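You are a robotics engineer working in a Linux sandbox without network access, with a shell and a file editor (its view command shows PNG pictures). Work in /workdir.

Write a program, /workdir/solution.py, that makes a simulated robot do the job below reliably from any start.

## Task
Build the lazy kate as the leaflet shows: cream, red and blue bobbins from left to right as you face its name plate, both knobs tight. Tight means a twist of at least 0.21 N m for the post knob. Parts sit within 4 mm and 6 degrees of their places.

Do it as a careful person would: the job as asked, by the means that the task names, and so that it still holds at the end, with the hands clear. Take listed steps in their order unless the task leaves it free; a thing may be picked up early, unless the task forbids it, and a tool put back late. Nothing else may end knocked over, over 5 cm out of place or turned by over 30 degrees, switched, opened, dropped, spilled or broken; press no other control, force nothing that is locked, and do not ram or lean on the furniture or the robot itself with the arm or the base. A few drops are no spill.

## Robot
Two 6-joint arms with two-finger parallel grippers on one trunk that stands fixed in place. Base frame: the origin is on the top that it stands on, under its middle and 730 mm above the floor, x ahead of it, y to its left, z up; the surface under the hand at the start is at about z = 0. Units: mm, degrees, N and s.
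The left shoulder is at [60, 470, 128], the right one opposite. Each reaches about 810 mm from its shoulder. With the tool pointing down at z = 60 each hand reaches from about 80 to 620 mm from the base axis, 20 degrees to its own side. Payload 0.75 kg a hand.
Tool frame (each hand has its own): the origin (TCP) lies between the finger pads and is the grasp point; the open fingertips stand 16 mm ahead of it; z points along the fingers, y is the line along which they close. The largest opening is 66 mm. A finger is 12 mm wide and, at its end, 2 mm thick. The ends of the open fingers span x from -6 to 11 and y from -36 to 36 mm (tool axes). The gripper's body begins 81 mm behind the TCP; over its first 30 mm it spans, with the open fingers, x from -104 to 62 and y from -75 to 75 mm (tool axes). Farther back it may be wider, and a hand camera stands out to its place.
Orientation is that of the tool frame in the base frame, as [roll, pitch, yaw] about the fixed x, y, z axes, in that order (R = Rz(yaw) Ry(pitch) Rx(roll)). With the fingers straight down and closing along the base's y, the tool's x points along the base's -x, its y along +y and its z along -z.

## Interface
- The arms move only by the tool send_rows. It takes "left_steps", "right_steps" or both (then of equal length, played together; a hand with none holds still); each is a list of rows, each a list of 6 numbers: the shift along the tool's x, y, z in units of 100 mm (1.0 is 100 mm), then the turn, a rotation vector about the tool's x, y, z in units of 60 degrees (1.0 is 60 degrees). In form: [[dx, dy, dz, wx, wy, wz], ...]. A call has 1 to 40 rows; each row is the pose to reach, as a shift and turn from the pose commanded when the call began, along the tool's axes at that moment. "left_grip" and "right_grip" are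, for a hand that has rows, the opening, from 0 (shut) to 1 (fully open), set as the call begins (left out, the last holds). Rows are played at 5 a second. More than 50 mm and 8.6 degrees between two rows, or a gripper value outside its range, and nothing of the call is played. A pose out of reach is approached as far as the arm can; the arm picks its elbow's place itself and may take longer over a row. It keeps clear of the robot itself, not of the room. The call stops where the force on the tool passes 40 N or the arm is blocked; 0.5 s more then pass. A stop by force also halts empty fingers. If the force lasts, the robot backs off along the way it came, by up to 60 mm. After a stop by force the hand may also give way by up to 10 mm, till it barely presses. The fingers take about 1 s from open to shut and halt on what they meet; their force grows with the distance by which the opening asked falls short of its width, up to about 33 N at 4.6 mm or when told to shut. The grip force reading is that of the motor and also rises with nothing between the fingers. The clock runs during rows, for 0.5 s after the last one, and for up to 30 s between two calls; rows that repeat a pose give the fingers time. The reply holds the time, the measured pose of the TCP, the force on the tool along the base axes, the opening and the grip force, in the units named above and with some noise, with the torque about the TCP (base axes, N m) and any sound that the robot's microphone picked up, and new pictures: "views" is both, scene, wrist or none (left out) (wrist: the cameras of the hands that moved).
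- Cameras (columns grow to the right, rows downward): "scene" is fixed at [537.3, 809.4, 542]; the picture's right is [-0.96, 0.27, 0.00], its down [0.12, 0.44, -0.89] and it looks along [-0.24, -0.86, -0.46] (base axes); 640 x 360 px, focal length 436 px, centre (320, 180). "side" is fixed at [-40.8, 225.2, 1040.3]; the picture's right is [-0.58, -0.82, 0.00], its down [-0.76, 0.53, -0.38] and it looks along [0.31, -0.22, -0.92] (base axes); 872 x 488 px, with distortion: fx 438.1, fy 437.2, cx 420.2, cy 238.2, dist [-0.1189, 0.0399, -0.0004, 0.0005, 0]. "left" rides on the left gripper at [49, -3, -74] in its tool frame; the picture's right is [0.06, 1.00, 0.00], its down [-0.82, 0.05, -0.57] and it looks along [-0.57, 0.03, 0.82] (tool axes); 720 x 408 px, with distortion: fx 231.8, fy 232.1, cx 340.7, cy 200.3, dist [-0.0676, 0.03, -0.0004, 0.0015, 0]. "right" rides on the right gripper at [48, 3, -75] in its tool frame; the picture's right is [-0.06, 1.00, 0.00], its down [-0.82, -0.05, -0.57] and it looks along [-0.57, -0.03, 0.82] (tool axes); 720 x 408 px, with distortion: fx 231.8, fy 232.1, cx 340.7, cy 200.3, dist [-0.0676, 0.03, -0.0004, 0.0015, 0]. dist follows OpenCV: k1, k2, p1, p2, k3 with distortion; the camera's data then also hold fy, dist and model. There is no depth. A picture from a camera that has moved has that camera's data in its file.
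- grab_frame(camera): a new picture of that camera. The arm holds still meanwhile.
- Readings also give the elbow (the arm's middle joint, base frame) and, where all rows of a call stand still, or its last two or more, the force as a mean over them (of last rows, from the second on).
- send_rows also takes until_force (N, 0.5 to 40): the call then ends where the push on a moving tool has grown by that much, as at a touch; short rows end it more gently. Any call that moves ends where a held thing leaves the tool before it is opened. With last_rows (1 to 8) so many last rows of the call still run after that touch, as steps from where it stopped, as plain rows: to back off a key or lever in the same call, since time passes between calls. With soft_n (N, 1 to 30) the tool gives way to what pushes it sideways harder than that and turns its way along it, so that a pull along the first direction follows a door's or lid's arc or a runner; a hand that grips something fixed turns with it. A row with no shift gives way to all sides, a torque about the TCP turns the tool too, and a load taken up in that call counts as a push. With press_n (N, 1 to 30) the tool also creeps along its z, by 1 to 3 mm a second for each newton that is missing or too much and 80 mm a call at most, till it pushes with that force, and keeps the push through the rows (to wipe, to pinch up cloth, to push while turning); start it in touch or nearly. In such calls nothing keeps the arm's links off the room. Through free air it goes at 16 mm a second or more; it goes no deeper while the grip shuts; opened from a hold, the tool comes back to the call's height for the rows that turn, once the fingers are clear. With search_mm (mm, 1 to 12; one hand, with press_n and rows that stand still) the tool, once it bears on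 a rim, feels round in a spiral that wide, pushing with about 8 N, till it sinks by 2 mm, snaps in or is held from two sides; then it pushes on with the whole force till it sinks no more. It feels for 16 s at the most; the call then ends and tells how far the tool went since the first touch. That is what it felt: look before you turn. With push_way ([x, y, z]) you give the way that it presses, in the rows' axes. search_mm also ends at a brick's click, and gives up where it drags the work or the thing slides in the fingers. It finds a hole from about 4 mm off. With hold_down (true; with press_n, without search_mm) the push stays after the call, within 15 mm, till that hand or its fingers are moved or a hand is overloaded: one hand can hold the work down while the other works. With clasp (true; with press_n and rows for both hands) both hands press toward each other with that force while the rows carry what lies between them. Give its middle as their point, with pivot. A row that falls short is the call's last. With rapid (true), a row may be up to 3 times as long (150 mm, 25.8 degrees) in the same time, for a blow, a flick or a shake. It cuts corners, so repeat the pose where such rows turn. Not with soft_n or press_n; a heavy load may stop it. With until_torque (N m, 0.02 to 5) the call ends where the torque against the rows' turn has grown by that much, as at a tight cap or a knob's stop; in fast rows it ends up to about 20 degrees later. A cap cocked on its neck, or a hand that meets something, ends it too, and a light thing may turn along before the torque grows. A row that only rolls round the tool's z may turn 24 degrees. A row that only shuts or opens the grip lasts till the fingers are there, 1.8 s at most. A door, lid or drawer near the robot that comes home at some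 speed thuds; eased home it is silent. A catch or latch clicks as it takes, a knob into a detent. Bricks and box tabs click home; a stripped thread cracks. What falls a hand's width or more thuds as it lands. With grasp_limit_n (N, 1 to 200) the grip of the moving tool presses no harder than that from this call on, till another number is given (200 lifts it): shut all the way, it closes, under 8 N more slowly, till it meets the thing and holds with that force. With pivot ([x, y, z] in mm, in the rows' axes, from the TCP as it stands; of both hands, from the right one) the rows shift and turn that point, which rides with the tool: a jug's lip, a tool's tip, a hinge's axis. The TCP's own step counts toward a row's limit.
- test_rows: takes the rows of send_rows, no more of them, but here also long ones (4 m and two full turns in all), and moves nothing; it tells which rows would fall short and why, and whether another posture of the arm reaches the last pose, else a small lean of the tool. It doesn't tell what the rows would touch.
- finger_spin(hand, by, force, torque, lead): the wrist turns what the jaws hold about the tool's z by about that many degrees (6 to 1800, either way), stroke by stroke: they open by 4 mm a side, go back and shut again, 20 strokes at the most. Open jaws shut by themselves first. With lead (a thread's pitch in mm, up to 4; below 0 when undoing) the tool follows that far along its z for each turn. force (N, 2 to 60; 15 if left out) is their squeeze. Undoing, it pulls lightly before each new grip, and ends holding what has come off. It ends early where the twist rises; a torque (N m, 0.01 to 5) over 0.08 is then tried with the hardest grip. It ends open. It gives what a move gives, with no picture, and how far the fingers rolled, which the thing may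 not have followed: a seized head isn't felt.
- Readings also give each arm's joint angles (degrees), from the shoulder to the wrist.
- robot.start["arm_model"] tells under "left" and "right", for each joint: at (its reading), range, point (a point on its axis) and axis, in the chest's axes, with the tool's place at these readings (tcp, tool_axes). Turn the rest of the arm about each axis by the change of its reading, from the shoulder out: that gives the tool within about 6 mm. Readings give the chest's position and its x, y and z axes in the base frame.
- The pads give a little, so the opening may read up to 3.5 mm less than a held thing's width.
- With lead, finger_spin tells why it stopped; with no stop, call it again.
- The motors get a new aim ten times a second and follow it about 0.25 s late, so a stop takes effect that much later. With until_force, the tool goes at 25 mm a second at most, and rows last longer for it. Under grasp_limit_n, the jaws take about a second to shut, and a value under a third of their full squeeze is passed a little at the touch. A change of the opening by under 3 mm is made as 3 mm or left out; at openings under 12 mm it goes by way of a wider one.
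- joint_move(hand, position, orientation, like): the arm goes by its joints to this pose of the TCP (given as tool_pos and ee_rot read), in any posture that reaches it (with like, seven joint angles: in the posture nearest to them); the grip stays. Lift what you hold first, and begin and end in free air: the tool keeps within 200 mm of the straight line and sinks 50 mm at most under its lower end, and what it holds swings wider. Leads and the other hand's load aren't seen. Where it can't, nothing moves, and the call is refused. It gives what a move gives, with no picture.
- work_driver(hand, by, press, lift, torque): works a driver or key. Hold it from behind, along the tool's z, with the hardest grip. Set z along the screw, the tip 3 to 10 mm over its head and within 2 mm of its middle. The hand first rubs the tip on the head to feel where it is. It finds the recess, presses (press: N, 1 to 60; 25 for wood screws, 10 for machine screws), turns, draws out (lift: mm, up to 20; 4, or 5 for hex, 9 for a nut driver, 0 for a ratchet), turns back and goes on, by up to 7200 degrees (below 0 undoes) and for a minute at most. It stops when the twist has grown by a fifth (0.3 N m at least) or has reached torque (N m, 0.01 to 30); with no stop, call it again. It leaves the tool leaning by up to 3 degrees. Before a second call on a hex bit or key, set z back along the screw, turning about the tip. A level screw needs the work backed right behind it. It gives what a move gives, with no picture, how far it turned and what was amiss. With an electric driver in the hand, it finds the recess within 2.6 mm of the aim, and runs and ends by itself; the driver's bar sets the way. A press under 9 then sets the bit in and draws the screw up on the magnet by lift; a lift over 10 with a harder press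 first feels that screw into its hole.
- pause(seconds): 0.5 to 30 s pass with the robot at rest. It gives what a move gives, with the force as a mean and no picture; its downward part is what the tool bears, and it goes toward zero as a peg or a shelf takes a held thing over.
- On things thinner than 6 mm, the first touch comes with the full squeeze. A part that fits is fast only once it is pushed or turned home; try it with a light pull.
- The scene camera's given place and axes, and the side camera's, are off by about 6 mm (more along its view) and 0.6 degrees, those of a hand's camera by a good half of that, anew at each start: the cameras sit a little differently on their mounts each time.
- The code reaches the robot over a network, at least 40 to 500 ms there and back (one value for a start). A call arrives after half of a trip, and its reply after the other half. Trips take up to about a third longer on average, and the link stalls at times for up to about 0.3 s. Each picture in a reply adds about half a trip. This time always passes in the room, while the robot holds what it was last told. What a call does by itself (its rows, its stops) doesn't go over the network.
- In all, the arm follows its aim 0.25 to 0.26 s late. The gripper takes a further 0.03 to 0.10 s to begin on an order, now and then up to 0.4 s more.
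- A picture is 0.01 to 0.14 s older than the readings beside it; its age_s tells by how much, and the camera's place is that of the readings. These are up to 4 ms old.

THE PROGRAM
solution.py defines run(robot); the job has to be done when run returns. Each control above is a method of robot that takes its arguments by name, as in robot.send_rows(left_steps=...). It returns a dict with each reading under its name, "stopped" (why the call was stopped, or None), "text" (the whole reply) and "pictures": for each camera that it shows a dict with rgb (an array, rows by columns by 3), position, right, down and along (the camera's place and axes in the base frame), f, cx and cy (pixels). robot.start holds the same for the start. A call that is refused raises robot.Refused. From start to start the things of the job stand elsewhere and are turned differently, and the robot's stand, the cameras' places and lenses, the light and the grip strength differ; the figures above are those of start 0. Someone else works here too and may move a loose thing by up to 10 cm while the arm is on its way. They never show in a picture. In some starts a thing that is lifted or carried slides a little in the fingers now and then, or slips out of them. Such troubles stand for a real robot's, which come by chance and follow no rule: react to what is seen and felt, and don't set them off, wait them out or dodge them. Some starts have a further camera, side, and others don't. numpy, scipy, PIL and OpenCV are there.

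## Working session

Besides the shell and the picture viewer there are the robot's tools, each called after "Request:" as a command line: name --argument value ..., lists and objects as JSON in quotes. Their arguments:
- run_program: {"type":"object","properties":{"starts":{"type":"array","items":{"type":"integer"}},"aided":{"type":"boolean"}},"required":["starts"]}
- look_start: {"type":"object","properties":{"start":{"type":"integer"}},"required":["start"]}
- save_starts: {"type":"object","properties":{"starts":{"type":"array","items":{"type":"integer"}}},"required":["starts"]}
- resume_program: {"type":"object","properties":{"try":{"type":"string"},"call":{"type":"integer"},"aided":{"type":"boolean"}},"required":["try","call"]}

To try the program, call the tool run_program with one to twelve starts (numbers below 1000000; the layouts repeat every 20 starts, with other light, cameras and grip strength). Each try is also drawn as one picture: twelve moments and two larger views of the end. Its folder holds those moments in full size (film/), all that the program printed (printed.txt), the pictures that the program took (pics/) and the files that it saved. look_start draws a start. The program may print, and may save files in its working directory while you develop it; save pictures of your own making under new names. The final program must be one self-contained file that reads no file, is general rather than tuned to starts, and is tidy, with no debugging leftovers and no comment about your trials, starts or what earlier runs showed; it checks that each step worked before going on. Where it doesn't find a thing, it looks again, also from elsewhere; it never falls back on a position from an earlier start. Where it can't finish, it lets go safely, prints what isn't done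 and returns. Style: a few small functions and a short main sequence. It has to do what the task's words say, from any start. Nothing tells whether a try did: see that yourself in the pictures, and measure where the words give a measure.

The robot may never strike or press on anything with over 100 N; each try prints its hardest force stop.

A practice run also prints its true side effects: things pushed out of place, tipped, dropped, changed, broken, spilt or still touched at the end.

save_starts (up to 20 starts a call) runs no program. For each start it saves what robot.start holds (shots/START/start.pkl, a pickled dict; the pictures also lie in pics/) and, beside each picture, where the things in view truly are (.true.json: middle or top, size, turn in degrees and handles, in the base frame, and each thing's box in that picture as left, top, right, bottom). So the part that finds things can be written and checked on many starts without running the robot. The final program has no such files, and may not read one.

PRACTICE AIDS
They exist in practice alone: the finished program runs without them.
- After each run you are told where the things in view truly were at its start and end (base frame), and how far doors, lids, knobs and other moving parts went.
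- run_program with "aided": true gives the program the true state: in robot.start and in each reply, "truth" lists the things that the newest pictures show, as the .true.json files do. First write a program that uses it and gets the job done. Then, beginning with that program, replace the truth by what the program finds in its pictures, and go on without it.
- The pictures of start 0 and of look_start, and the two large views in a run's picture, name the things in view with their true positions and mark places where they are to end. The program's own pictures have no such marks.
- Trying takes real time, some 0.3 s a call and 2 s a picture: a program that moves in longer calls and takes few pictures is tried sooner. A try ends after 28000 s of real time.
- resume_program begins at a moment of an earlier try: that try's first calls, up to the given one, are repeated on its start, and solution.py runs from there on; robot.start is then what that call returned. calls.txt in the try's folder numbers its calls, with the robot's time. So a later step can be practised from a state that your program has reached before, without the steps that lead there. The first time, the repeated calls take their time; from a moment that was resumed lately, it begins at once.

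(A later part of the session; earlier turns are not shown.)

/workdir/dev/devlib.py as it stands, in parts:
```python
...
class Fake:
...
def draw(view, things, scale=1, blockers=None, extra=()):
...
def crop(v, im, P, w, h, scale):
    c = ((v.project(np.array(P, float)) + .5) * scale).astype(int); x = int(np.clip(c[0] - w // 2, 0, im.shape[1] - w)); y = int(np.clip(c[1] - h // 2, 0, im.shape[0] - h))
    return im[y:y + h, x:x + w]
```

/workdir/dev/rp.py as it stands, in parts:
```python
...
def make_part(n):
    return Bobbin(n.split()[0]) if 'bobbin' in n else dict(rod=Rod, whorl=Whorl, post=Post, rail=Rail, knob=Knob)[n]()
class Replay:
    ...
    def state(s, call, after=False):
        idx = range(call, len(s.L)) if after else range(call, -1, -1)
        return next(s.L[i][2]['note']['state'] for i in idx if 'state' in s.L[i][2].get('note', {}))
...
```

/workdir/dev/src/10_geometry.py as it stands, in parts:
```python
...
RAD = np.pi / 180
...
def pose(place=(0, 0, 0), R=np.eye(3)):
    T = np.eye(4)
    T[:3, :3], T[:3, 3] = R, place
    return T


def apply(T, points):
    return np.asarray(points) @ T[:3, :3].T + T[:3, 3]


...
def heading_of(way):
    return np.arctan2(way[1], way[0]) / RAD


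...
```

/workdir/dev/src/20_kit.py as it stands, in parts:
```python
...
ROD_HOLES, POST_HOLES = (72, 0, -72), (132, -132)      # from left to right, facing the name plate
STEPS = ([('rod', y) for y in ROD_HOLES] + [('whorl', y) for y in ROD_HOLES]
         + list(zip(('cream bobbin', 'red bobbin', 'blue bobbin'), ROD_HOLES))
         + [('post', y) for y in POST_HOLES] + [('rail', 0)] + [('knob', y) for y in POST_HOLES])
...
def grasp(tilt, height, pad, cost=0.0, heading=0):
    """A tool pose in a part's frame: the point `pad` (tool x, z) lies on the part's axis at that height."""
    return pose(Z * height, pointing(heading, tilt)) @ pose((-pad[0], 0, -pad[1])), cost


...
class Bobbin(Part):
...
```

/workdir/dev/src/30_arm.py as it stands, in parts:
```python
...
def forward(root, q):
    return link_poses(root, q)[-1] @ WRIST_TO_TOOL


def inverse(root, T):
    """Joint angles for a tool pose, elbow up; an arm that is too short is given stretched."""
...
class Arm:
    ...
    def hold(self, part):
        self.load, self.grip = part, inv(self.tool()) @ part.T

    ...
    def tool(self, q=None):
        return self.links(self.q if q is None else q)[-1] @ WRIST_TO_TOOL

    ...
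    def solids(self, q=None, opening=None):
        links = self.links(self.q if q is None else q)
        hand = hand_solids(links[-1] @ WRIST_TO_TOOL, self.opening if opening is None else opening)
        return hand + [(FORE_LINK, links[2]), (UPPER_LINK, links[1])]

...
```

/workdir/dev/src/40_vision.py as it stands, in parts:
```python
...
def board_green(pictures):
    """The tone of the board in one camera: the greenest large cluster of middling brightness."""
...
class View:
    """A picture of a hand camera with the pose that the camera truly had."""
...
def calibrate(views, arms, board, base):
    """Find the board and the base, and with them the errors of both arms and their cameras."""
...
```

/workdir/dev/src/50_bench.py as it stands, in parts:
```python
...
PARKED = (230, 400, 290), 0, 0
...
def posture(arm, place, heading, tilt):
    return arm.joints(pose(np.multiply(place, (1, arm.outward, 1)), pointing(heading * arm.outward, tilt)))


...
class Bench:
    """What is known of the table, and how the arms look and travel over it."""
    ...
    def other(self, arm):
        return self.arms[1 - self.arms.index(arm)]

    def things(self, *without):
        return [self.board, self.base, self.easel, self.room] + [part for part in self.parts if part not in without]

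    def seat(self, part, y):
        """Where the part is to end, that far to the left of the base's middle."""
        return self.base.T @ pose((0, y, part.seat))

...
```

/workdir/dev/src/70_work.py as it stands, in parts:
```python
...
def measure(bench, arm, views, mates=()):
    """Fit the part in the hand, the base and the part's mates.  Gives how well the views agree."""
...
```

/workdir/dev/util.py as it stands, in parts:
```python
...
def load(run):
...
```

```bash
cd /workdir/dev; export OMP_NUM_THREADS=1; cat > t61.py <<'EOF'
from rp import *
import rp
run='/workdir/runs/030_start7302'
start=pickle.load(open('/workdir/shots/7302/start.pkl','rb'))
b=Bench(Fake(start))
def cam(p): return pose(p['position'],Rotation.from_matrix(np.c_[p['right'],p['down'],p['along']]).as_matrix())
mount={a.side: inv(forward(a.root,a.q))@cam(start['pictures'][a.side]) for a in b.arms}
times=[float(l.split()[1]) for l in open(run+'/calls.txt') if 'grab_frame' in l]
fs=sorted((f for f in glob.glob(run+'/pics/*.png') if not f.split('/')[-1].startswith('000')),key=lambda f:int(f.split('/')[-1].split('_')[0]))
def pic(k):
    p=json.load(open(fs[k][:-4]+'.json')); p['rgb']=cv2.imread(fs[k])[...,::-1].copy(); side='left' if 'left' in fs[k].split('/')[-1] else 'right'
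    a=b.arms[side=='right']; return a,inverse(a.root,cam(p)@inv(mount[side])),p
def view(k,len_=0.25):
    a,q,p=pic(k); a.q=q; v=View(a,q,p,b.other(a).solids()+a.solids()[-2:],len_); v.rgb=p['rgb']; return v
for a,ks in zip(b.arms,(range(8),range(8,16))): a.green=board_green([pic(k)[2] for k in ks])
V=[]
for k in range(16):
    for a in b.arms: a.q=posture(a,*PARKED)
    V.append(view(k,0))
print(calibrate(V,b.arms,b.board,b.base), b.base.T[:3,3], heading_of(b.base.T[:3,0])); b.easel.T=b.board.T
for a in b.arms: print(a.error)
pickle.dump((b.board.T,b.base.T,[(a.error,a.green) for a in b.arms]),open('/tmp/cal.pkl','wb'))
for n,y in STEPS[:7]:
    p=make_part(n); p.T=b.seat(p,y); p.fitted=True; b.parts.append(p)
red=Bobbin('red'); b.parts.append(red); L,Rr=b.arms; L.opening=53
ks=[k for k,t in enumerate(times) if 615<t<760 or 795<t<900 or 1035<t<1170 or 1440<t<1560]
rod=b.parts[1]; rp.say=lambda *a:None
for k in ks[::1]:
    if k+1>=len(times) or times[k+1]-times[k]>1.2: continue
    for j in (k,k+1):
        a,q,_=pic(j); a.q=q
    vs=[view(k),view(k+1)]
    if L.load is None or times[k]-times[k-1]>22:
        red.T=pose((L.tool()@inv(grasp(40,22,(4,6))[0]))[:3,3]); 
        red.T=pose(np.r_[apply(L.tool(),(4,0,6))[:2],apply(L.tool(),(4,0,6))[2]-22]); L.hold(red)
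    red.T=L.tool()@L.grip
    sh=measure(b,L,vs,[rod])
    side=[v for v in vs if v.arm is Rr][0]
    print('%4.0f'%times[k],'%.2f'%sh,'eye',side.eye.round(),'z %.1f'%red.T[2,3],'mouth-tip',(apply(red.T,-Z*46*np.sign(red.T[2,2]))-apply(rod.T,Z*77))[:2].round(1),'tilt',(red.T[:2,2]/RAD).round(1),'rod',(apply(rod.T,Z*77)-b.seat(rod,0)[:3,3]).round(1),'base',b.base.T[:2,3].round(1),flush=True)
EOF
time python3 t61.py
```

```text
0.787866836072614 [309.47  18.73  -0.  ] -0.511073329742061
[ 0.29  0.23  0.1  -2.36 -2.65  4.87 -0.77  2.33  0.18 -0.13 -0.3  -3.44  0.1  -3.64 -0.15  0.1  -0.1 ]
[-1.09  0.13 -0.03  2.2  -0.08 -0.68  1.26 -1.94  0.22  0.21 -0.13  1.8   0.88 -7.95  0.38 -0.12 -0.28]
 619 0.69 eye [ 150. -130.  300.] z 241.4 mouth-tip [-1.8  0.3] tilt [-0.4 -0.1] rod [-0.  -0.2 77. ] base [309.5  19.2]
 625 0.69 eye [ 150. -130.  298.] z 222.8 mouth-tip [1.2 2.6] tilt [-0.2  0.1] rod [-0.1 -0.2 77. ] base [309.6  19.3]
 628 0.70 eye [ 149. -130.  298.] z 219.7 mouth-tip [2. 2.] tilt [0.1 0.1] rod [-0.  -0.3 77. ] base [309.6  19.3]
 647 0.71 eye [120. -83. 296.] z 240.5 mouth-tip [-0.6  0.8] tilt [ 0.1 -0.1] rod [ 1.1 -1.8 77. ] base [309.5  19.3]
 653 0.68 eye [120. -84. 295.] z 219.1 mouth-tip [1.4 1.1] tilt [ 0. -0.] rod [ 1.3 -1.8 77. ] base [309.5  19.3]
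 658 0.68 eye [120. -83. 294.] z 220.4 mouth-tip [2.7 0.9] tilt [-0.1  0.2] rod [ 1.1 -1.9 77. ] base [309.6  19.5]
 674 0.71 eye [ 191. -165.  295.] z 239.1 mouth-tip [5.3 0.6] tilt [-0.3  0.7] rod [-1.1 -0.6 77. ] base [309.6  19.3]
 680 0.72 eye [ 190. -165.  294.] z 219.2 mouth-tip [0.8 4. ] tilt [ 0.  -0.2] rod [-1.  -0.6 77. ] base [309.6  19.3]
 685 0.71 eye [ 190. -165.  294.] z 220.0 mouth-tip [1.1 2.1] tilt [ 0.1 -0. ] rod [-1.  -0.4 77. ] base [309.5  19.2]
 703 0.72 eye [113. -84. 294.] z 240.5 mouth-tip [1.1 2.5] tilt [0.1 0.1] rod [-0.1 -2.5 77. ] base [309.6  19.3]
 709 0.69 eye [113. -84. 293.] z 220.4 mouth-tip [4.3 2.4] tilt [-0.3  0.3] rod [ 0.1 -2.6 77. ] base [309.6  19.5]
 714 0.69 eye [113. -84. 292.] z 220.6 mouth-tip [2.2 0.9] tilt [-0.1  0. ] rod [ 0.5 -2.5 77. ] base [309.5  19.4]
 718 0.69 eye [113. -84. 292.] z 220.5 mouth-tip [3.2 1.5] tilt [-0.2  0.1] rod [ 0.7 -2.5 77. ] base [309.5  19.5]
 735 0.69 eye [ 195. -163.  298.] z 239.5 mouth-tip [7.1 0.8] tilt [0.  0.9] rod [-1.9 -2.2 77. ] base [309.6  19.5]
 740 0.72 eye [ 195. -164.  297.] z 219.6 mouth-tip [1.9 3.3] tilt [-0.1  0.1] rod [-1.7 -1.8 77. ] base [309.5  19.4]
 798 0.71 eye [ 150. -128.  295.] z 242.6 mouth-tip [2.  1.8] tilt [ 0.5 -0. ] rod [-1.6 -2.6 77. ] base [309.6  19.4]
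 802 0.71 eye [ 150. -128.  294.] z 219.3 mouth-tip [4.  4.7] tilt [-0.3  0.1] rod [-1.6 -2.7 77. ] base [309.6  19.4]
 804 0.73 eye [ 150. -128.  294.] z 220.0 mouth-tip [4.  4.5] tilt [-0.3  0.1] rod [-1.6 -2.7 77. ] base [309.7  19.3]
 822 0.72 eye [116. -83. 294.] z 240.6 mouth-tip [1.4 2.8] tilt [0. 0.] rod [-1.5 -3.1 77. ] base [309.7  19.3]
 828 0.69 eye [116. -81. 295.] z 219.9 mouth-tip [6.2 3.3] tilt [-0.1  0.3] rod [-1.5 -3.5 77. ] base [309.6  19.5]
 845 0.72 eye [ 194. -163.  300.] z 239.8 mouth-tip [7.8 2.3] tilt [-1.3  2.9] rod [-2.9 -3.8 76.9] base [309.4  19.3]
 849 0.69 eye [ 194. -163.  299.] z 220.1 mouth-tip [4.3 6.8] tilt [-0.2 -0. ] rod [-3.1 -3.8 76.9] base [309.5  19.6]
 852 0.69 eye [ 194. -163.  298.] z 219.8 mouth-tip [3.  6.3] tilt [ 0.1 -0.1] rod [-3.  -3.6 76.9] base [309.6  19.5]
 871 0.70 eye [110. -82. 295.] z 240.8 mouth-tip [3.1 3.6] tilt [-0.   0.2] rod [-3.1 -4.5 76.9] base [309.6  19.7]
 874 0.67 eye [110. -83. 294.] z 220.2 mouth-tip [5.6 3.3] tilt [ 0.1 -0.1] rod [-2.9 -4.2 76.9] base [309.6  19.7]
 892 0.70 eye [ 196. -163.  297.] z 240.1 mouth-tip [3.9 4.1] tilt [0.1 0. ] rod [-3.7 -4.7 76.9] base [309.5  19.7]
 898 0.70 eye [ 196. -163.  295.] z 221.1 mouth-tip [3.5 5.7] tilt [-0.   0.2] rod [-3.6 -4.4 76.9] base [309.6  19.7]
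1038 0.68 eye [ 155. -132.  298.] z 245.5 mouth-tip [5.2 7.6] tilt [-0.1 -0. ] rod [-3.9 -4.6 76.8] base [309.6  19.5]
1044 0.70 eye [ 155. -132.  297.] z 219.2 mouth-tip [4.4 3.9] tilt [-0.3  0.3] rod [-3.6 -4.6 76.8] base [309.6  19.4]
1049 0.69 eye [ 155. -132.  297.] z 221.0 mouth-tip [5.3 5.6] tilt [-0.1  0. ] rod [-3.4 -4.3 76.9] base [309.5  19.4]
1067 0.71 eye [ 192. -165.  296.] z 240.9 mouth-tip [3.5 3.7] tilt [0.2 0.3] rod [-3.1 -4.5 76.8] base [309.5  19.4]
1073 0.71 eye [ 192. -165.  295.] z 219.8 mouth-tip [5.  7.6] tilt [-0.1  0. ] rod [-3.1 -4.3 76.8] base [309.4  19.3]
1079 0.70 eye [ 192. -165.  294.] z 219.1 mouth-tip [4.1 6.4] tilt [-0.1  0.1] rod [-3.2 -4.1 76.8] base [309.5  19.3]
1097 0.70 eye [116. -84. 294.] z 241.9 mouth-tip [3.2 3.2] tilt [ 0.2 -0.4] rod [-2.8 -3.7 76.8] base [309.4  19.2]
1103 0.70 eye [116. -84. 292.] z 220.8 mouth-tip [6.3 4.8] tilt [-0.2  0.1] rod [-3.  -4.2 76.8] base [309.6  19.4]
1107 0.69 eye [116. -84. 292.] z 219.9 mouth-tip [7.3 3.9] tilt [-0.1  0.1] rod [-3.3 -4.5 76.8] base [309.6  19.3]
1124 0.69 eye [ 193. -164.  299.] z 240.2 mouth-tip [8.3 1.8] tilt [-0.2  0.5] rod [-3.4 -4.3 76.8] base [309.4  19.1]
1130 0.72 eye [ 193. -164.  298.] z 224.4 mouth-tip [2.8 4.8] tilt [-0.3  0.4] rod [-3.2 -4.2 76.8] base [309.5  19.1]
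1135 0.71 eye [ 193. -164.  297.] z 219.9 mouth-tip [4.  5.4] tilt [-0.  0.] rod [-3.3 -4.1 76.8] base [309.4  19.2]
1154 0.69 eye [114. -81. 293.] z 240.9 mouth-tip [3.8 2.4] tilt [-0.1  0. ] rod [-2.9 -4.  76.8] base [309.4  19.3]
1160 0.67 eye [114. -81. 292.] z 221.4 mouth-tip [5.7 4.6] tilt [-0.2  0.2] rod [-3.2 -3.7 76.8] base [309.5  19.2]
1166 0.69 eye [114. -81. 292.] z 220.4 mouth-tip [5.6 3.3] tilt [0.1 0.1] rod [-3.  -3.9 76.8] base [309.6  19.3]
1446 0.69 eye [ 149. -132.  296.] z 242.0 mouth-tip [4.9 5. ] tilt [-0.6 -0.3] rod [-3.5 -3.6 76.8] base [309.5  19.2]
1452 0.70 eye [ 148. -132.  295.] z 221.4 mouth-tip [5.1 5.8] tilt [-0.1 -0.1] rod [-3.3 -3.3 76.8] base [309.4  19.2]
1470 0.69 eye [112. -86. 299.] z 239.9 mouth-tip [4.7 4.4] tilt [-0.2  0.2] rod [-3.2 -3.6 76.8] base [309.4  19.1]
1476 0.68 eye [112. -85. 299.] z 218.3 mouth-tip [6.3 4.1] tilt [ 0.1 -0.4] rod [-3.2 -3.5 76.8] base [309.5  19.4]
1494 0.70 eye [ 194. -164.  298.] z 242.7 mouth-tip [3.2 4. ] tilt [ 0.3 -0. ] rod [-4.3 -4.9 76.7] base [309.6  19.3]
1500 0.71 eye [ 194. -164.  297.] z 220.9 mouth-tip [5.1 7.8] tilt [-0.1  0.2] rod [-4.5 -4.5 76.7] base [309.4  19.3]
1506 0.70 eye [ 194. -164.  296.] z 220.9 mouth-tip [4.9 7.3] tilt [-0.2  0.3] rod [-4.7 -4.7 76.7] base [309.5  19.4]
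1522 0.70 eye [111. -83. 296.] z 241.5 mouth-tip [4.2 5.1] tilt [-0.2  0.4] rod [-4.3 -4.2 76.7] base [309.5  19.2]
1527 0.67 eye [111. -83. 297.] z 220.4 mouth-tip [5.8 3.5] tilt [-0.1  0.2] rod [-3.8 -4.2 76.7] base [309.7  19.3]
1546 0.70 eye [ 191. -165.  298.] z 240.8 mouth-tip [5.5 3.1] tilt [-0.1  0.4] rod [-4.3 -3.3 76.7] base [309.5  19.3]
1552 0.72 eye [ 191. -165.  297.] z 219.7 mouth-tip [3.3 4.8] tilt [ 0.  -0.1] rod [-4.7 -2.6 76.7] base [309.4  19.3]
real	0m21.115s
user	0m20.545s
sys	0m0.335s
```

```bash
cd /workdir/dev; export OMP_NUM_THREADS=1; cat > t62.py <<'EOF'
from rp import *
rows=[]
for d in sorted(glob.glob('/workdir/runs/02[5689]*/trace.txt')):
    run=d.split('/')[-2]; R=Replay(run)
    for l in open(d):
        w=l.split()
        if len(w)>3 and w[2]=='sink' and w[3] in ('166.00','207.00'):
            st=R.state(int(w[0])); k=[a['load'] for a in st['arms'] if a['load'] is not None][0]; n,T,_=st['parts'][k]
            if n!='whorl' and 'bobbin' not in n: continue
            if (n=='whorl')!=(w[3]=='166.00'): continue
            rods=[t for m,t,f in st['parts'] if m=='rod' and f]; rod=min(rods,key=lambda t:norm((t-T)[:2,3]))
            seat=min((apply(st['base'],(0,y,0)) for y in ROD_HOLES),key=lambda p:norm(p[:2]-T[:2,3]))
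            tip=apply(rod,Z*77*np.sign(rod[2,2]))[:2]-seat[:2]; ok=T[2,3]<float(w[3])+4.5
            rows.append((run[9:],int(w[0]),n,*tip,ok))
for kind in ('whorl','bobbin'):
    A=np.array([r[3:] for r in rows if kind in r[2]],float); m=norm(A[:,:2],axis=1)
    print(kind,len(A),'mean tip',A[:,:2].mean(0))
    for lo,hi in ((0,1),(1,1.5),(1.5,2),(2,2.5),(2.5,3),(3,9)):
        s=(m>=lo)&(m<hi); print('  lean %.1f-%.1f n=%d fails=%d'%(lo,hi,s.sum(),(A[s,2]==0).sum()))
print([(r[0],r[1],r[2][:4],round(r[3],1),round(r[4],1)) for r in rows if not r[5]])
EOF
python3 t62.py 2>&1 | sed 's/np.float64//g'
```

```text
whorl 82 mean tip [0.1  0.12]
  lean 0.0-1.0 n=62 fails=1
  lean 1.0-1.5 n=0 fails=0
  lean 1.5-2.0 n=0 fails=0
  lean 2.0-2.5 n=1 fails=0
  lean 2.5-3.0 n=2 fails=0
  lean 3.0-9.0 n=17 fails=0
bobbin 81 mean tip [ 0.94 -0.04]
  lean 0.0-1.0 n=32 fails=0
  lean 1.0-1.5 n=12 fails=0
  lean 1.5-2.0 n=0 fails=0
  lean 2.0-2.5 n=1 fails=0
  lean 2.5-3.0 n=4 fails=0
  lean 3.0-9.0 n=32 fails=0
[('182', 215, 'whor', (-0.2), (0.2))]
```

```bash
cd /workdir/dev; export OMP_NUM_THREADS=1; cat >> t62.py <<'EOF'
print(' '.join('%s(%.1f,%.1f)'%(r[2][0],r[3],r[4]) for r in rows if norm(r[3:5])>2.5))
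EOF
python3 t62.py | tail -1; sed -e 's/^rod=b.parts\[1\]; /rod=b.parts[1]; rod.T=pose((309.5,19.3,32),turn([-0.75,0.83,0]))@pose(Z*61); /' -e 's/^ks=.*/ks=[k for k,t in enumerate(times) if 615<t<760 or 795<t<900]/' t61.py > t63.py; cat >> t63.py <<'EOF'
    if int(times[k]) in (619,628,647,658,674,685):
        im=draw(side,[b.base]+b.parts,4,b.things()); IM.append(np.vstack([crop(side,x,(309,19,125),220,560,4) for x in (im,cv2.resize(side.rgb,None,fx=4,fy=4,interpolation=cv2.INTER_CUBIC))]))
cv2.imwrite('/tmp/a.png',np.hstack(IM)[...,::-1])
EOF
sed -i 's/^import rp$/import rp; IM=[]/' t63.py; python3 t63.py | cut -c1-140
```

```text
w(-2.4,-2.8) c(2.3,-1.6) w(-3.6,-3.9) r(3.3,3.2) w(2.8,1.7) c(4.3,-3.3) b(2.7,-2.3) w(-1.6,-3.1) r(3.0,3.9) b(3.5,2.3) w(-2.9,-0.6) r(1.4,-2.9) w(2.8,1.3) b(4.1,4.0) w(-0.9,-3.9) c(2.7,2.2) b(1.1,2.7) w(-0.2,-2.8) w(-2.9,-1.9) r(2.8,2.3) w(-0.5,3.1) c(1.0,-3.5) r(2.1,-3.1) b(3.0,-3.7) w(3.4,2.5) b(5.4,-0.8) w(2.7,2.1) w(-2.5,-2.6) b(3.9,0.4) b(-2.8,-0.9) w(3.0,3.3) r(-1.6,-3.4) r(3.8,1.8) w(3.3,1.5) w(3.3,2.6) c(3.7,-4.6) b(6.4,1.6) w(-3.0,-2.8) c(-4.7,2.7) b(-1.0,3.0) c(1.6,-2.7) r(-1.1,2.4) b(3.9,3.1) w(3.0,1.9) c(2.0,-2.7) w(2.9,2.1) c(3.6,-4.6) b(0.6,4.7) b(4.2,1.7) c(2.1,-4.0) b(4.2,4.2) c(-1.2,-3.6) c(3.5,-3.5) r(3.6,0.2) b(5.0,-0.4)
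0.787866836072614 [309.47  18.73  -0.  ] -0.511073329742061
[ 0.29  0.23  0.1  -2.36 -2.65  4.87 -0.77  2.33  0.18 -0.13 -0.3  -3.44  0.1  -3.64 -0.15  0.1  -0.1 ]
[-1.09  0.13 -0.03  2.2  -0.08 -0.68  1.26 -1.94  0.22  0.21 -0.13  1.8   0.88 -7.95  0.38 -0.12 -0.28]
 619 0.68 eye [ 150. -130.  300.] z 241.4 mouth-tip [-4.1 -1.8] tilt [-0.4 -0.1] rod [ 2.3  1.9 77. ] base [309.5  19.2]
 625 0.70 eye [ 150. -130.  298.] z 222.8 mouth-tip [-1.1  0.6] tilt [-0.2  0.1] rod [ 2.3  1.7 77. ] base [309.6  19.2]
 628 0.70 eye [ 149. -130.  298.] z 219.7 mouth-tip [-0.3 -0.1] tilt [0.1 0.1] rod [ 2.2  1.7 77. ] base [309.6  19.3]
 647 0.70 eye [120. -83. 296.] z 240.5 mouth-tip [-2.9 -0.4] tilt [ 0.1 -0.1] rod [ 3.4 -0.7 77. ] base [309.5  19.4]
 653 0.68 eye [120. -83. 295.] z 219.1 mouth-tip [-1.  0.] tilt [ 0. -0.] rod [ 3.7 -0.8 77. ] base [309.5  19.3]
 658 0.68 eye [120. -83. 294.] z 220.4 mouth-tip [ 0.2 -0.3] tilt [-0.1  0.2] rod [ 3.6 -0.7 77. ] base [309.5  19.5]
 674 0.71 eye [ 191. -165.  295.] z 239.1 mouth-tip [ 3.6 -1.8] tilt [-0.3  0.7] rod [ 0.6  1.7 77. ] base [309.6  19.2]
 680 0.72 eye [ 190. -165.  294.] z 219.2 mouth-tip [-0.8  1.6] tilt [ 0.  -0.2] rod [ 0.5  1.8 77. ] base [309.6  19.3]
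 685 0.71 eye [ 190. -165.  294.] z 220.0 mouth-tip [-0.4 -0.3] tilt [ 0.1 -0. ] rod [ 0.5  2.  77. ] base [309.5  19.3]
 703 0.72 eye [113. -84. 294.] z 240.5 mouth-tip [-1.3  1.3] tilt [0.1 0.1] rod [ 2.3 -1.3 77. ] base [309.5  19.3]
 709 0.69 eye [113. -84. 293.] z 220.4 mouth-tip [2.  1.3] tilt [-0.3  0.3] rod [ 2.4 -1.5 77. ] base [309.6  19.5]
 714 0.69 eye [113. -84. 292.] z 220.6 mouth-tip [ 0.1 -0.2] tilt [-0.1  0.1] rod [ 2.6 -1.5 77. ] base [309.5  19.5]
 718 0.69 eye [113. -84. 291.] z 220.5 mouth-tip [1.3 0.5] tilt [-0.2  0.1] rod [ 2.7 -1.5 77. ] base [309.5  19.5]
 735 0.69 eye [ 195. -163.  298.] z 239.5 mouth-tip [ 5.3 -1.6] tilt [0.  0.9] rod [-0.2  0.2 77. ] base [309.6  19.5]
 740 0.72 eye [ 195. -164.  297.] z 219.6 mouth-tip [0.3 0.9] tilt [-0.1  0.1] rod [-0.1  0.6 77. ] base [309.5  19.4]
 798 0.71 eye [ 150. -128.  295.] z 242.6 mouth-tip [0.1 0.2] tilt [ 0.5 -0. ] rod [ 0.3 -1.  77. ] base [309.6  19.4]
 802 0.71 eye [ 150. -128.  294.] z 219.3 mouth-tip [2.2 2.9] tilt [-0.3  0.1] rod [ 0.2 -1.  77. ] base [309.6  19.4]
 804 0.72 eye [ 150. -128.  294.] z 220.0 mouth-tip [2.  2.7] tilt [-0.3  0.1] rod [ 0.3 -0.9 77. ] base [309.7  19.3]
 822 0.72 eye [116. -83. 294.] z 240.6 mouth-tip [-0.4  1.9] tilt [0. 0.] rod [ 0.3 -2.2 77. ] base [309.7  19.4]
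 828 0.69 eye [116. -81. 295.] z 219.9 mouth-tip [4.5 2.4] tilt [-0.1  0.3] rod [ 0.2 -2.7 77. ] base [309.6  19.5]
 845 0.72 eye [ 194. -163.  300.] z 239.8 mouth-tip [6.8 0.7] tilt [-1.3  2.9] rod [-1.9 -2.2 77. ] base [309.5  19.3]
 849 0.69 eye [ 194. -163.  299.] z 220.1 mouth-tip [3.3 5.1] tilt [-0.2 -0. ] rod [-2.1 -2.2 77. ] base [309.5  19.6]
 852 0.69 eye [ 194. -163.  298.] z 219.8 mouth-tip [2.  4.7] tilt [ 0.1 -0.1] rod [-1.9 -2.1 77. ] base [309.6  19.5]
 871 0.71 eye [110. -82. 295.] z 240.8 mouth-tip [1.8 2.8] tilt [-0.   0.2] rod [-1.8 -3.7 76.9] base [309.6  19.7]
 874 0.68 eye [110. -83. 294.] z 220.3 mouth-tip [4.2 2.6] tilt [ 0.1 -0.2] rod [-1.5 -3.5 76.9] base [309.6  19.7]
 892 0.70 eye [ 196. -163.  297.] z 240.1 mouth-tip [3.3 3.2] tilt [0.1 0. ] rod [-3.1 -3.8 76.9] base [309.6  19.7]
 898 0.70 eye [ 196. -163.  295.] z 221.1 mouth-tip [2.9 4.7] tilt [-0.   0.2] rod [-3.  -3.4 76.9] base [309.6  19.7]
```

View /tmp/a.png

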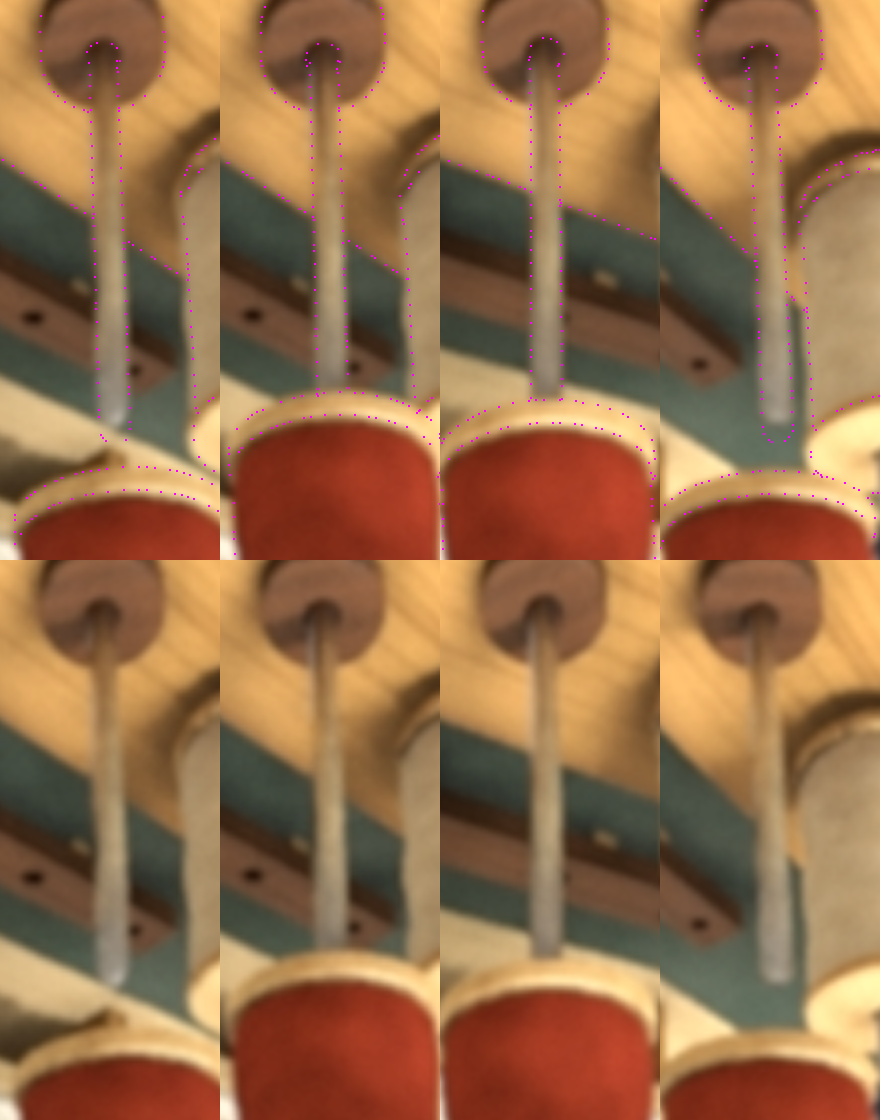

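```bash
cd /workdir; cmp solution.py dev/final_029.py && echo identical; wc solution.py; python3 -m py_compile solution.py && echo compiles; grep -nE "open\(|pickle|np\.load|imwrite|\.save\(|truth|time\.sleep" solution.py; grep -nE "^(import|from) " solution.py; grep -niE "#.*(trial|start [0-9]|earlier run|debug|todo|seed)" solution.py; grep -n "print(" solution.py; tail -60 solution.py
```

```text
identical
 1854 11707 88634 solution.py
compiles
9:import copy
10:import heapq
11:import itertools
12:from collections import namedtuple
13:from contextlib import suppress
15:import cv2
16:import numpy as np
17:from numpy.linalg import inv, norm
18:from scipy.linalg import block_diag
19:from scipy.spatial import ConvexHull
20:from scipy.spatial.transform import Rotation
1677:            print('A knob is tight at %.2f N m.' % torque)
1823:            print('Trying again: %s.' % trouble)
1851:        print('The lazy kate is built, and both knobs are tight.')
1853:        print('Stopped: %s. Not fitted: %s.' % (reason, ', '.join(name for name, _ in steps)))
    elif part.name == 'knob':
        part.fitted, part.views = False, views
        screw_on_again(bench, part)
        if not is_seated(bench, part, y, bench.look_round(seat[:3, 3], [part], slopes=(25, 45))):
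            raise Trouble('the knob is tight but not down')


def fit(bench, name, y, only_ready=False):
    """One step of the leaflet, tried again after mishaps; or only bring the part to where it can be gripped."""
    part, troubled = None, False
    for attempt in range(20):
        try:
            if troubled and part:
                recover(bench, part, y)
            troubled = False
            if arm := next((arm for arm in bench.arms if arm.load), None):
                insert(bench, arm, y)
                troubled = not is_seated(bench, part, y, [bench.look(each) for each in bench.arms])
                continue
            bench.park_both()
            if part and part.fitted:
                return
            action, plan = choose(bench, name, y, 5.5 if only_ready and attempt < 3 else 99)
            part = plan.part
            if only_ready and action is pick_up:
                return
            action(bench, plan)
        except Trouble as trouble:
            print('Trying again: %s.' % trouble)
            troubled = True
    raise Lost('the %s could not be fitted' % name)


def stand_clear(bench):
    """Put down whatever is still held and take both hands away."""
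    for arm in bench.arms:
        with suppress(Exception):
            if arm.load:
                put_aside(bench, arm)
    for arm in bench.arms:
        with suppress(Trouble):
            if arm.load or arm.opening < 30:
                let_go(arm, MAX_OPENING)
            bench.park(arm)


def run(robot):
    bench, steps = Bench(robot), list(STEPS)
    try:
        bench.calibrate()
        take_stock(bench)
        bench.find_name_plate()
        fit(bench, 'rail', 0, only_ready=True)
        while steps:
            fit(bench, *steps[0])
            steps.pop(0)
        print('The lazy kate is built, and both knobs are tight.')
    except Exception as reason:
        print('Stopped: %s. Not fitted: %s.' % (reason, ', '.join(name for name, _ in steps)))
        stand_clear(bench)
```

```bash
cd /workdir; ls; ls -d */ | head -50; grep -nE "^(def|class) " solution.py | wc -l
```

```text
__pycache__
dev
pics
runs
shots
solution.py
start0
__pycache__/
dev/
pics/
runs/
shots/
start0/
121
```

```bash
cd /workdir/runs; ls | tail -30; for d in $(ls -d *029* *030* 2>/dev/null); do echo "== $d"; ls $d | head -20 | tr '\n' ' '; echo; done 2>/dev/null | head -20
```

```text
028_start190
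028_start193
028_start194
028_start196
028_start197
028_start198
029_start201
029_start203
029_start204
029_start205
029_start206
029_start208
029_start211
029_start212
029_start213
029_start215
029_start217
029_start219
030_start130456
030_start15547
030_start23869
030_start271838
030_start314161
030_start40110
030_start4020
030_start505044
030_start7302
030_start777006
030_start88234
030_start912353
== 029_start201
calls.txt film film.png pics printed.txt solution.py 
== 029_start203
calls.txt film film.png pics printed.txt solution.py 
== 029_start204
calls.txt film film.png pics printed.txt solution.py 
== 029_start205
calls.txt film film.png pics printed.txt solution.py 
== 029_start206
calls.txt film film.png pics printed.txt solution.py 
== 029_start208
calls.txt film film.png pics printed.txt solution.py 
== 029_start211
calls.txt film film.png pics printed.txt solution.py 
== 029_start212
calls.txt film film.png pics printed.txt solution.py 
== 029_start213
calls.txt film film.png pics printed.txt solution.py 
== 029_start215
calls.txt film film.png pics printed.txt solution.py 
```

```bash
cd /workdir/runs; for d in 029_* 030_*; do same=$(cmp -s $d/solution.py ../solution.py && echo same || echo DIFF); echo "== $d $same slips=$(grep -c 'left the tool' $d/calls.txt) built=$(grep -c 'is built' $d/printed.txt) $(grep 'knob is tight at' $d/printed.txt | grep -oE '[0-9]\.[0-9]+' | tr '\n' ' ')"; grep 'Trying again' $d/printed.txt | sort | uniq -c; done
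```

```text
== 029_start201 same slips=0 built=1 0.32 0.31 
      1 Trying again: the knob does not go into its place.
      1 Trying again: the knob is not where it was.
== 029_start203 same slips=0 built=1 0.35 0.37 
== 029_start204 same slips=0 built=1 0.33 0.32 
== 029_start205 same slips=0 built=1 0.33 0.35 
== 029_start206 same slips=0 built=1 0.31 0.31 
== 029_start208 same slips=0 built=1 0.32 0.33 
== 029_start211 same slips=0 built=1 0.38 0.30 
== 029_start212 same slips=0 built=1 0.34 0.34 
== 029_start213 same slips=0 built=1 0.35 0.31 
      1 Trying again: the knob is not where it was.
      1 Trying again: the left arm was stopped: stopped in row 6 (left hand): the held thing left the tool; the commanded pose is now the measured one.
== 029_start215 same slips=0 built=1 0.31 0.31 
== 029_start217 same slips=0 built=1 0.34 0.31 
      1 Trying again: the whorl is not in the left hand.
== 029_start219 same slips=0 built=1 0.34 0.30 
== 030_start130456 same slips=0 built=1 0.32 0.30 
== 030_start15547 same slips=0 built=1 0.30 0.31 
      1 Trying again: the knob is not where it was.
      1 Trying again: the left arm was stopped: stopped in row 11 (left hand): the held thing left the tool; the commanded pose is now the measured one.
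      1 Trying again: the left arm was stopped: stopped in row 6 (left hand): the held thing left the tool; the commanded pose is now the measured one.
== 030_start23869 same slips=0 built=1 0.36 0.31 
      1 Trying again: the left arm was stopped: stopped in row 9 (left hand): the held thing left the tool; the commanded pose is now the measured one.
== 030_start271838 same slips=0 built=1 0.33 0.30 
      1 Trying again: the knob is not where it was.
== 030_start314161 same slips=0 built=1 0.34 0.31 
      1 Trying again: the cream bobbin is not where it was.
== 030_start40110 same slips=0 built=1 0.31 0.32 
      1 Trying again: the left arm was stopped: stopped in row 5 (left hand): the held thing left the tool; the commanded pose is now the measured one.
== 030_start4020 same slips=0 built=1 0.31 0.32 
      1 Trying again: the left arm was stopped: stopped in row 4 (left hand): the held thing left the tool; the commanded pose is now the measured one.
      1 Trying again: the right arm was stopped: stopped in row 5 (right hand): the held thing left the tool; the commanded pose is now the measured one.
== 030_start505044 same slips=0 built=1 0.30 0.31 
== 030_start7302 same slips=0 built=1 0.36 0.31 
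      2 Trying again: the knob is not in the right hand.
      2 Trying again: the knob is not where it was.
      1 Trying again: the left arm was stopped: stopped in row 12 (left hand): the held thing left the tool; the commanded pose is now the measured one.
      1 Trying again: the left arm was stopped: stopped in row 6 (left hand): the held thing left the tool; the commanded pose is now the measured one.
      4 Trying again: the red bobbin does not go into its place.
== 030_start777006 same slips=0 built=1 0.34 0.32 
      1 Trying again: the red bobbin is not where it was.
== 030_start88234 same slips=0 built=1 0.33 0.31 
      2 Trying again: the left arm was stopped: stopped in row 6 (left hand): the held thing left the tool; the commanded pose is now the measured one.
== 030_start912353 same slips=0 built=1 0.32 0.31 
      1 Trying again: the knob is not in the left hand.
```

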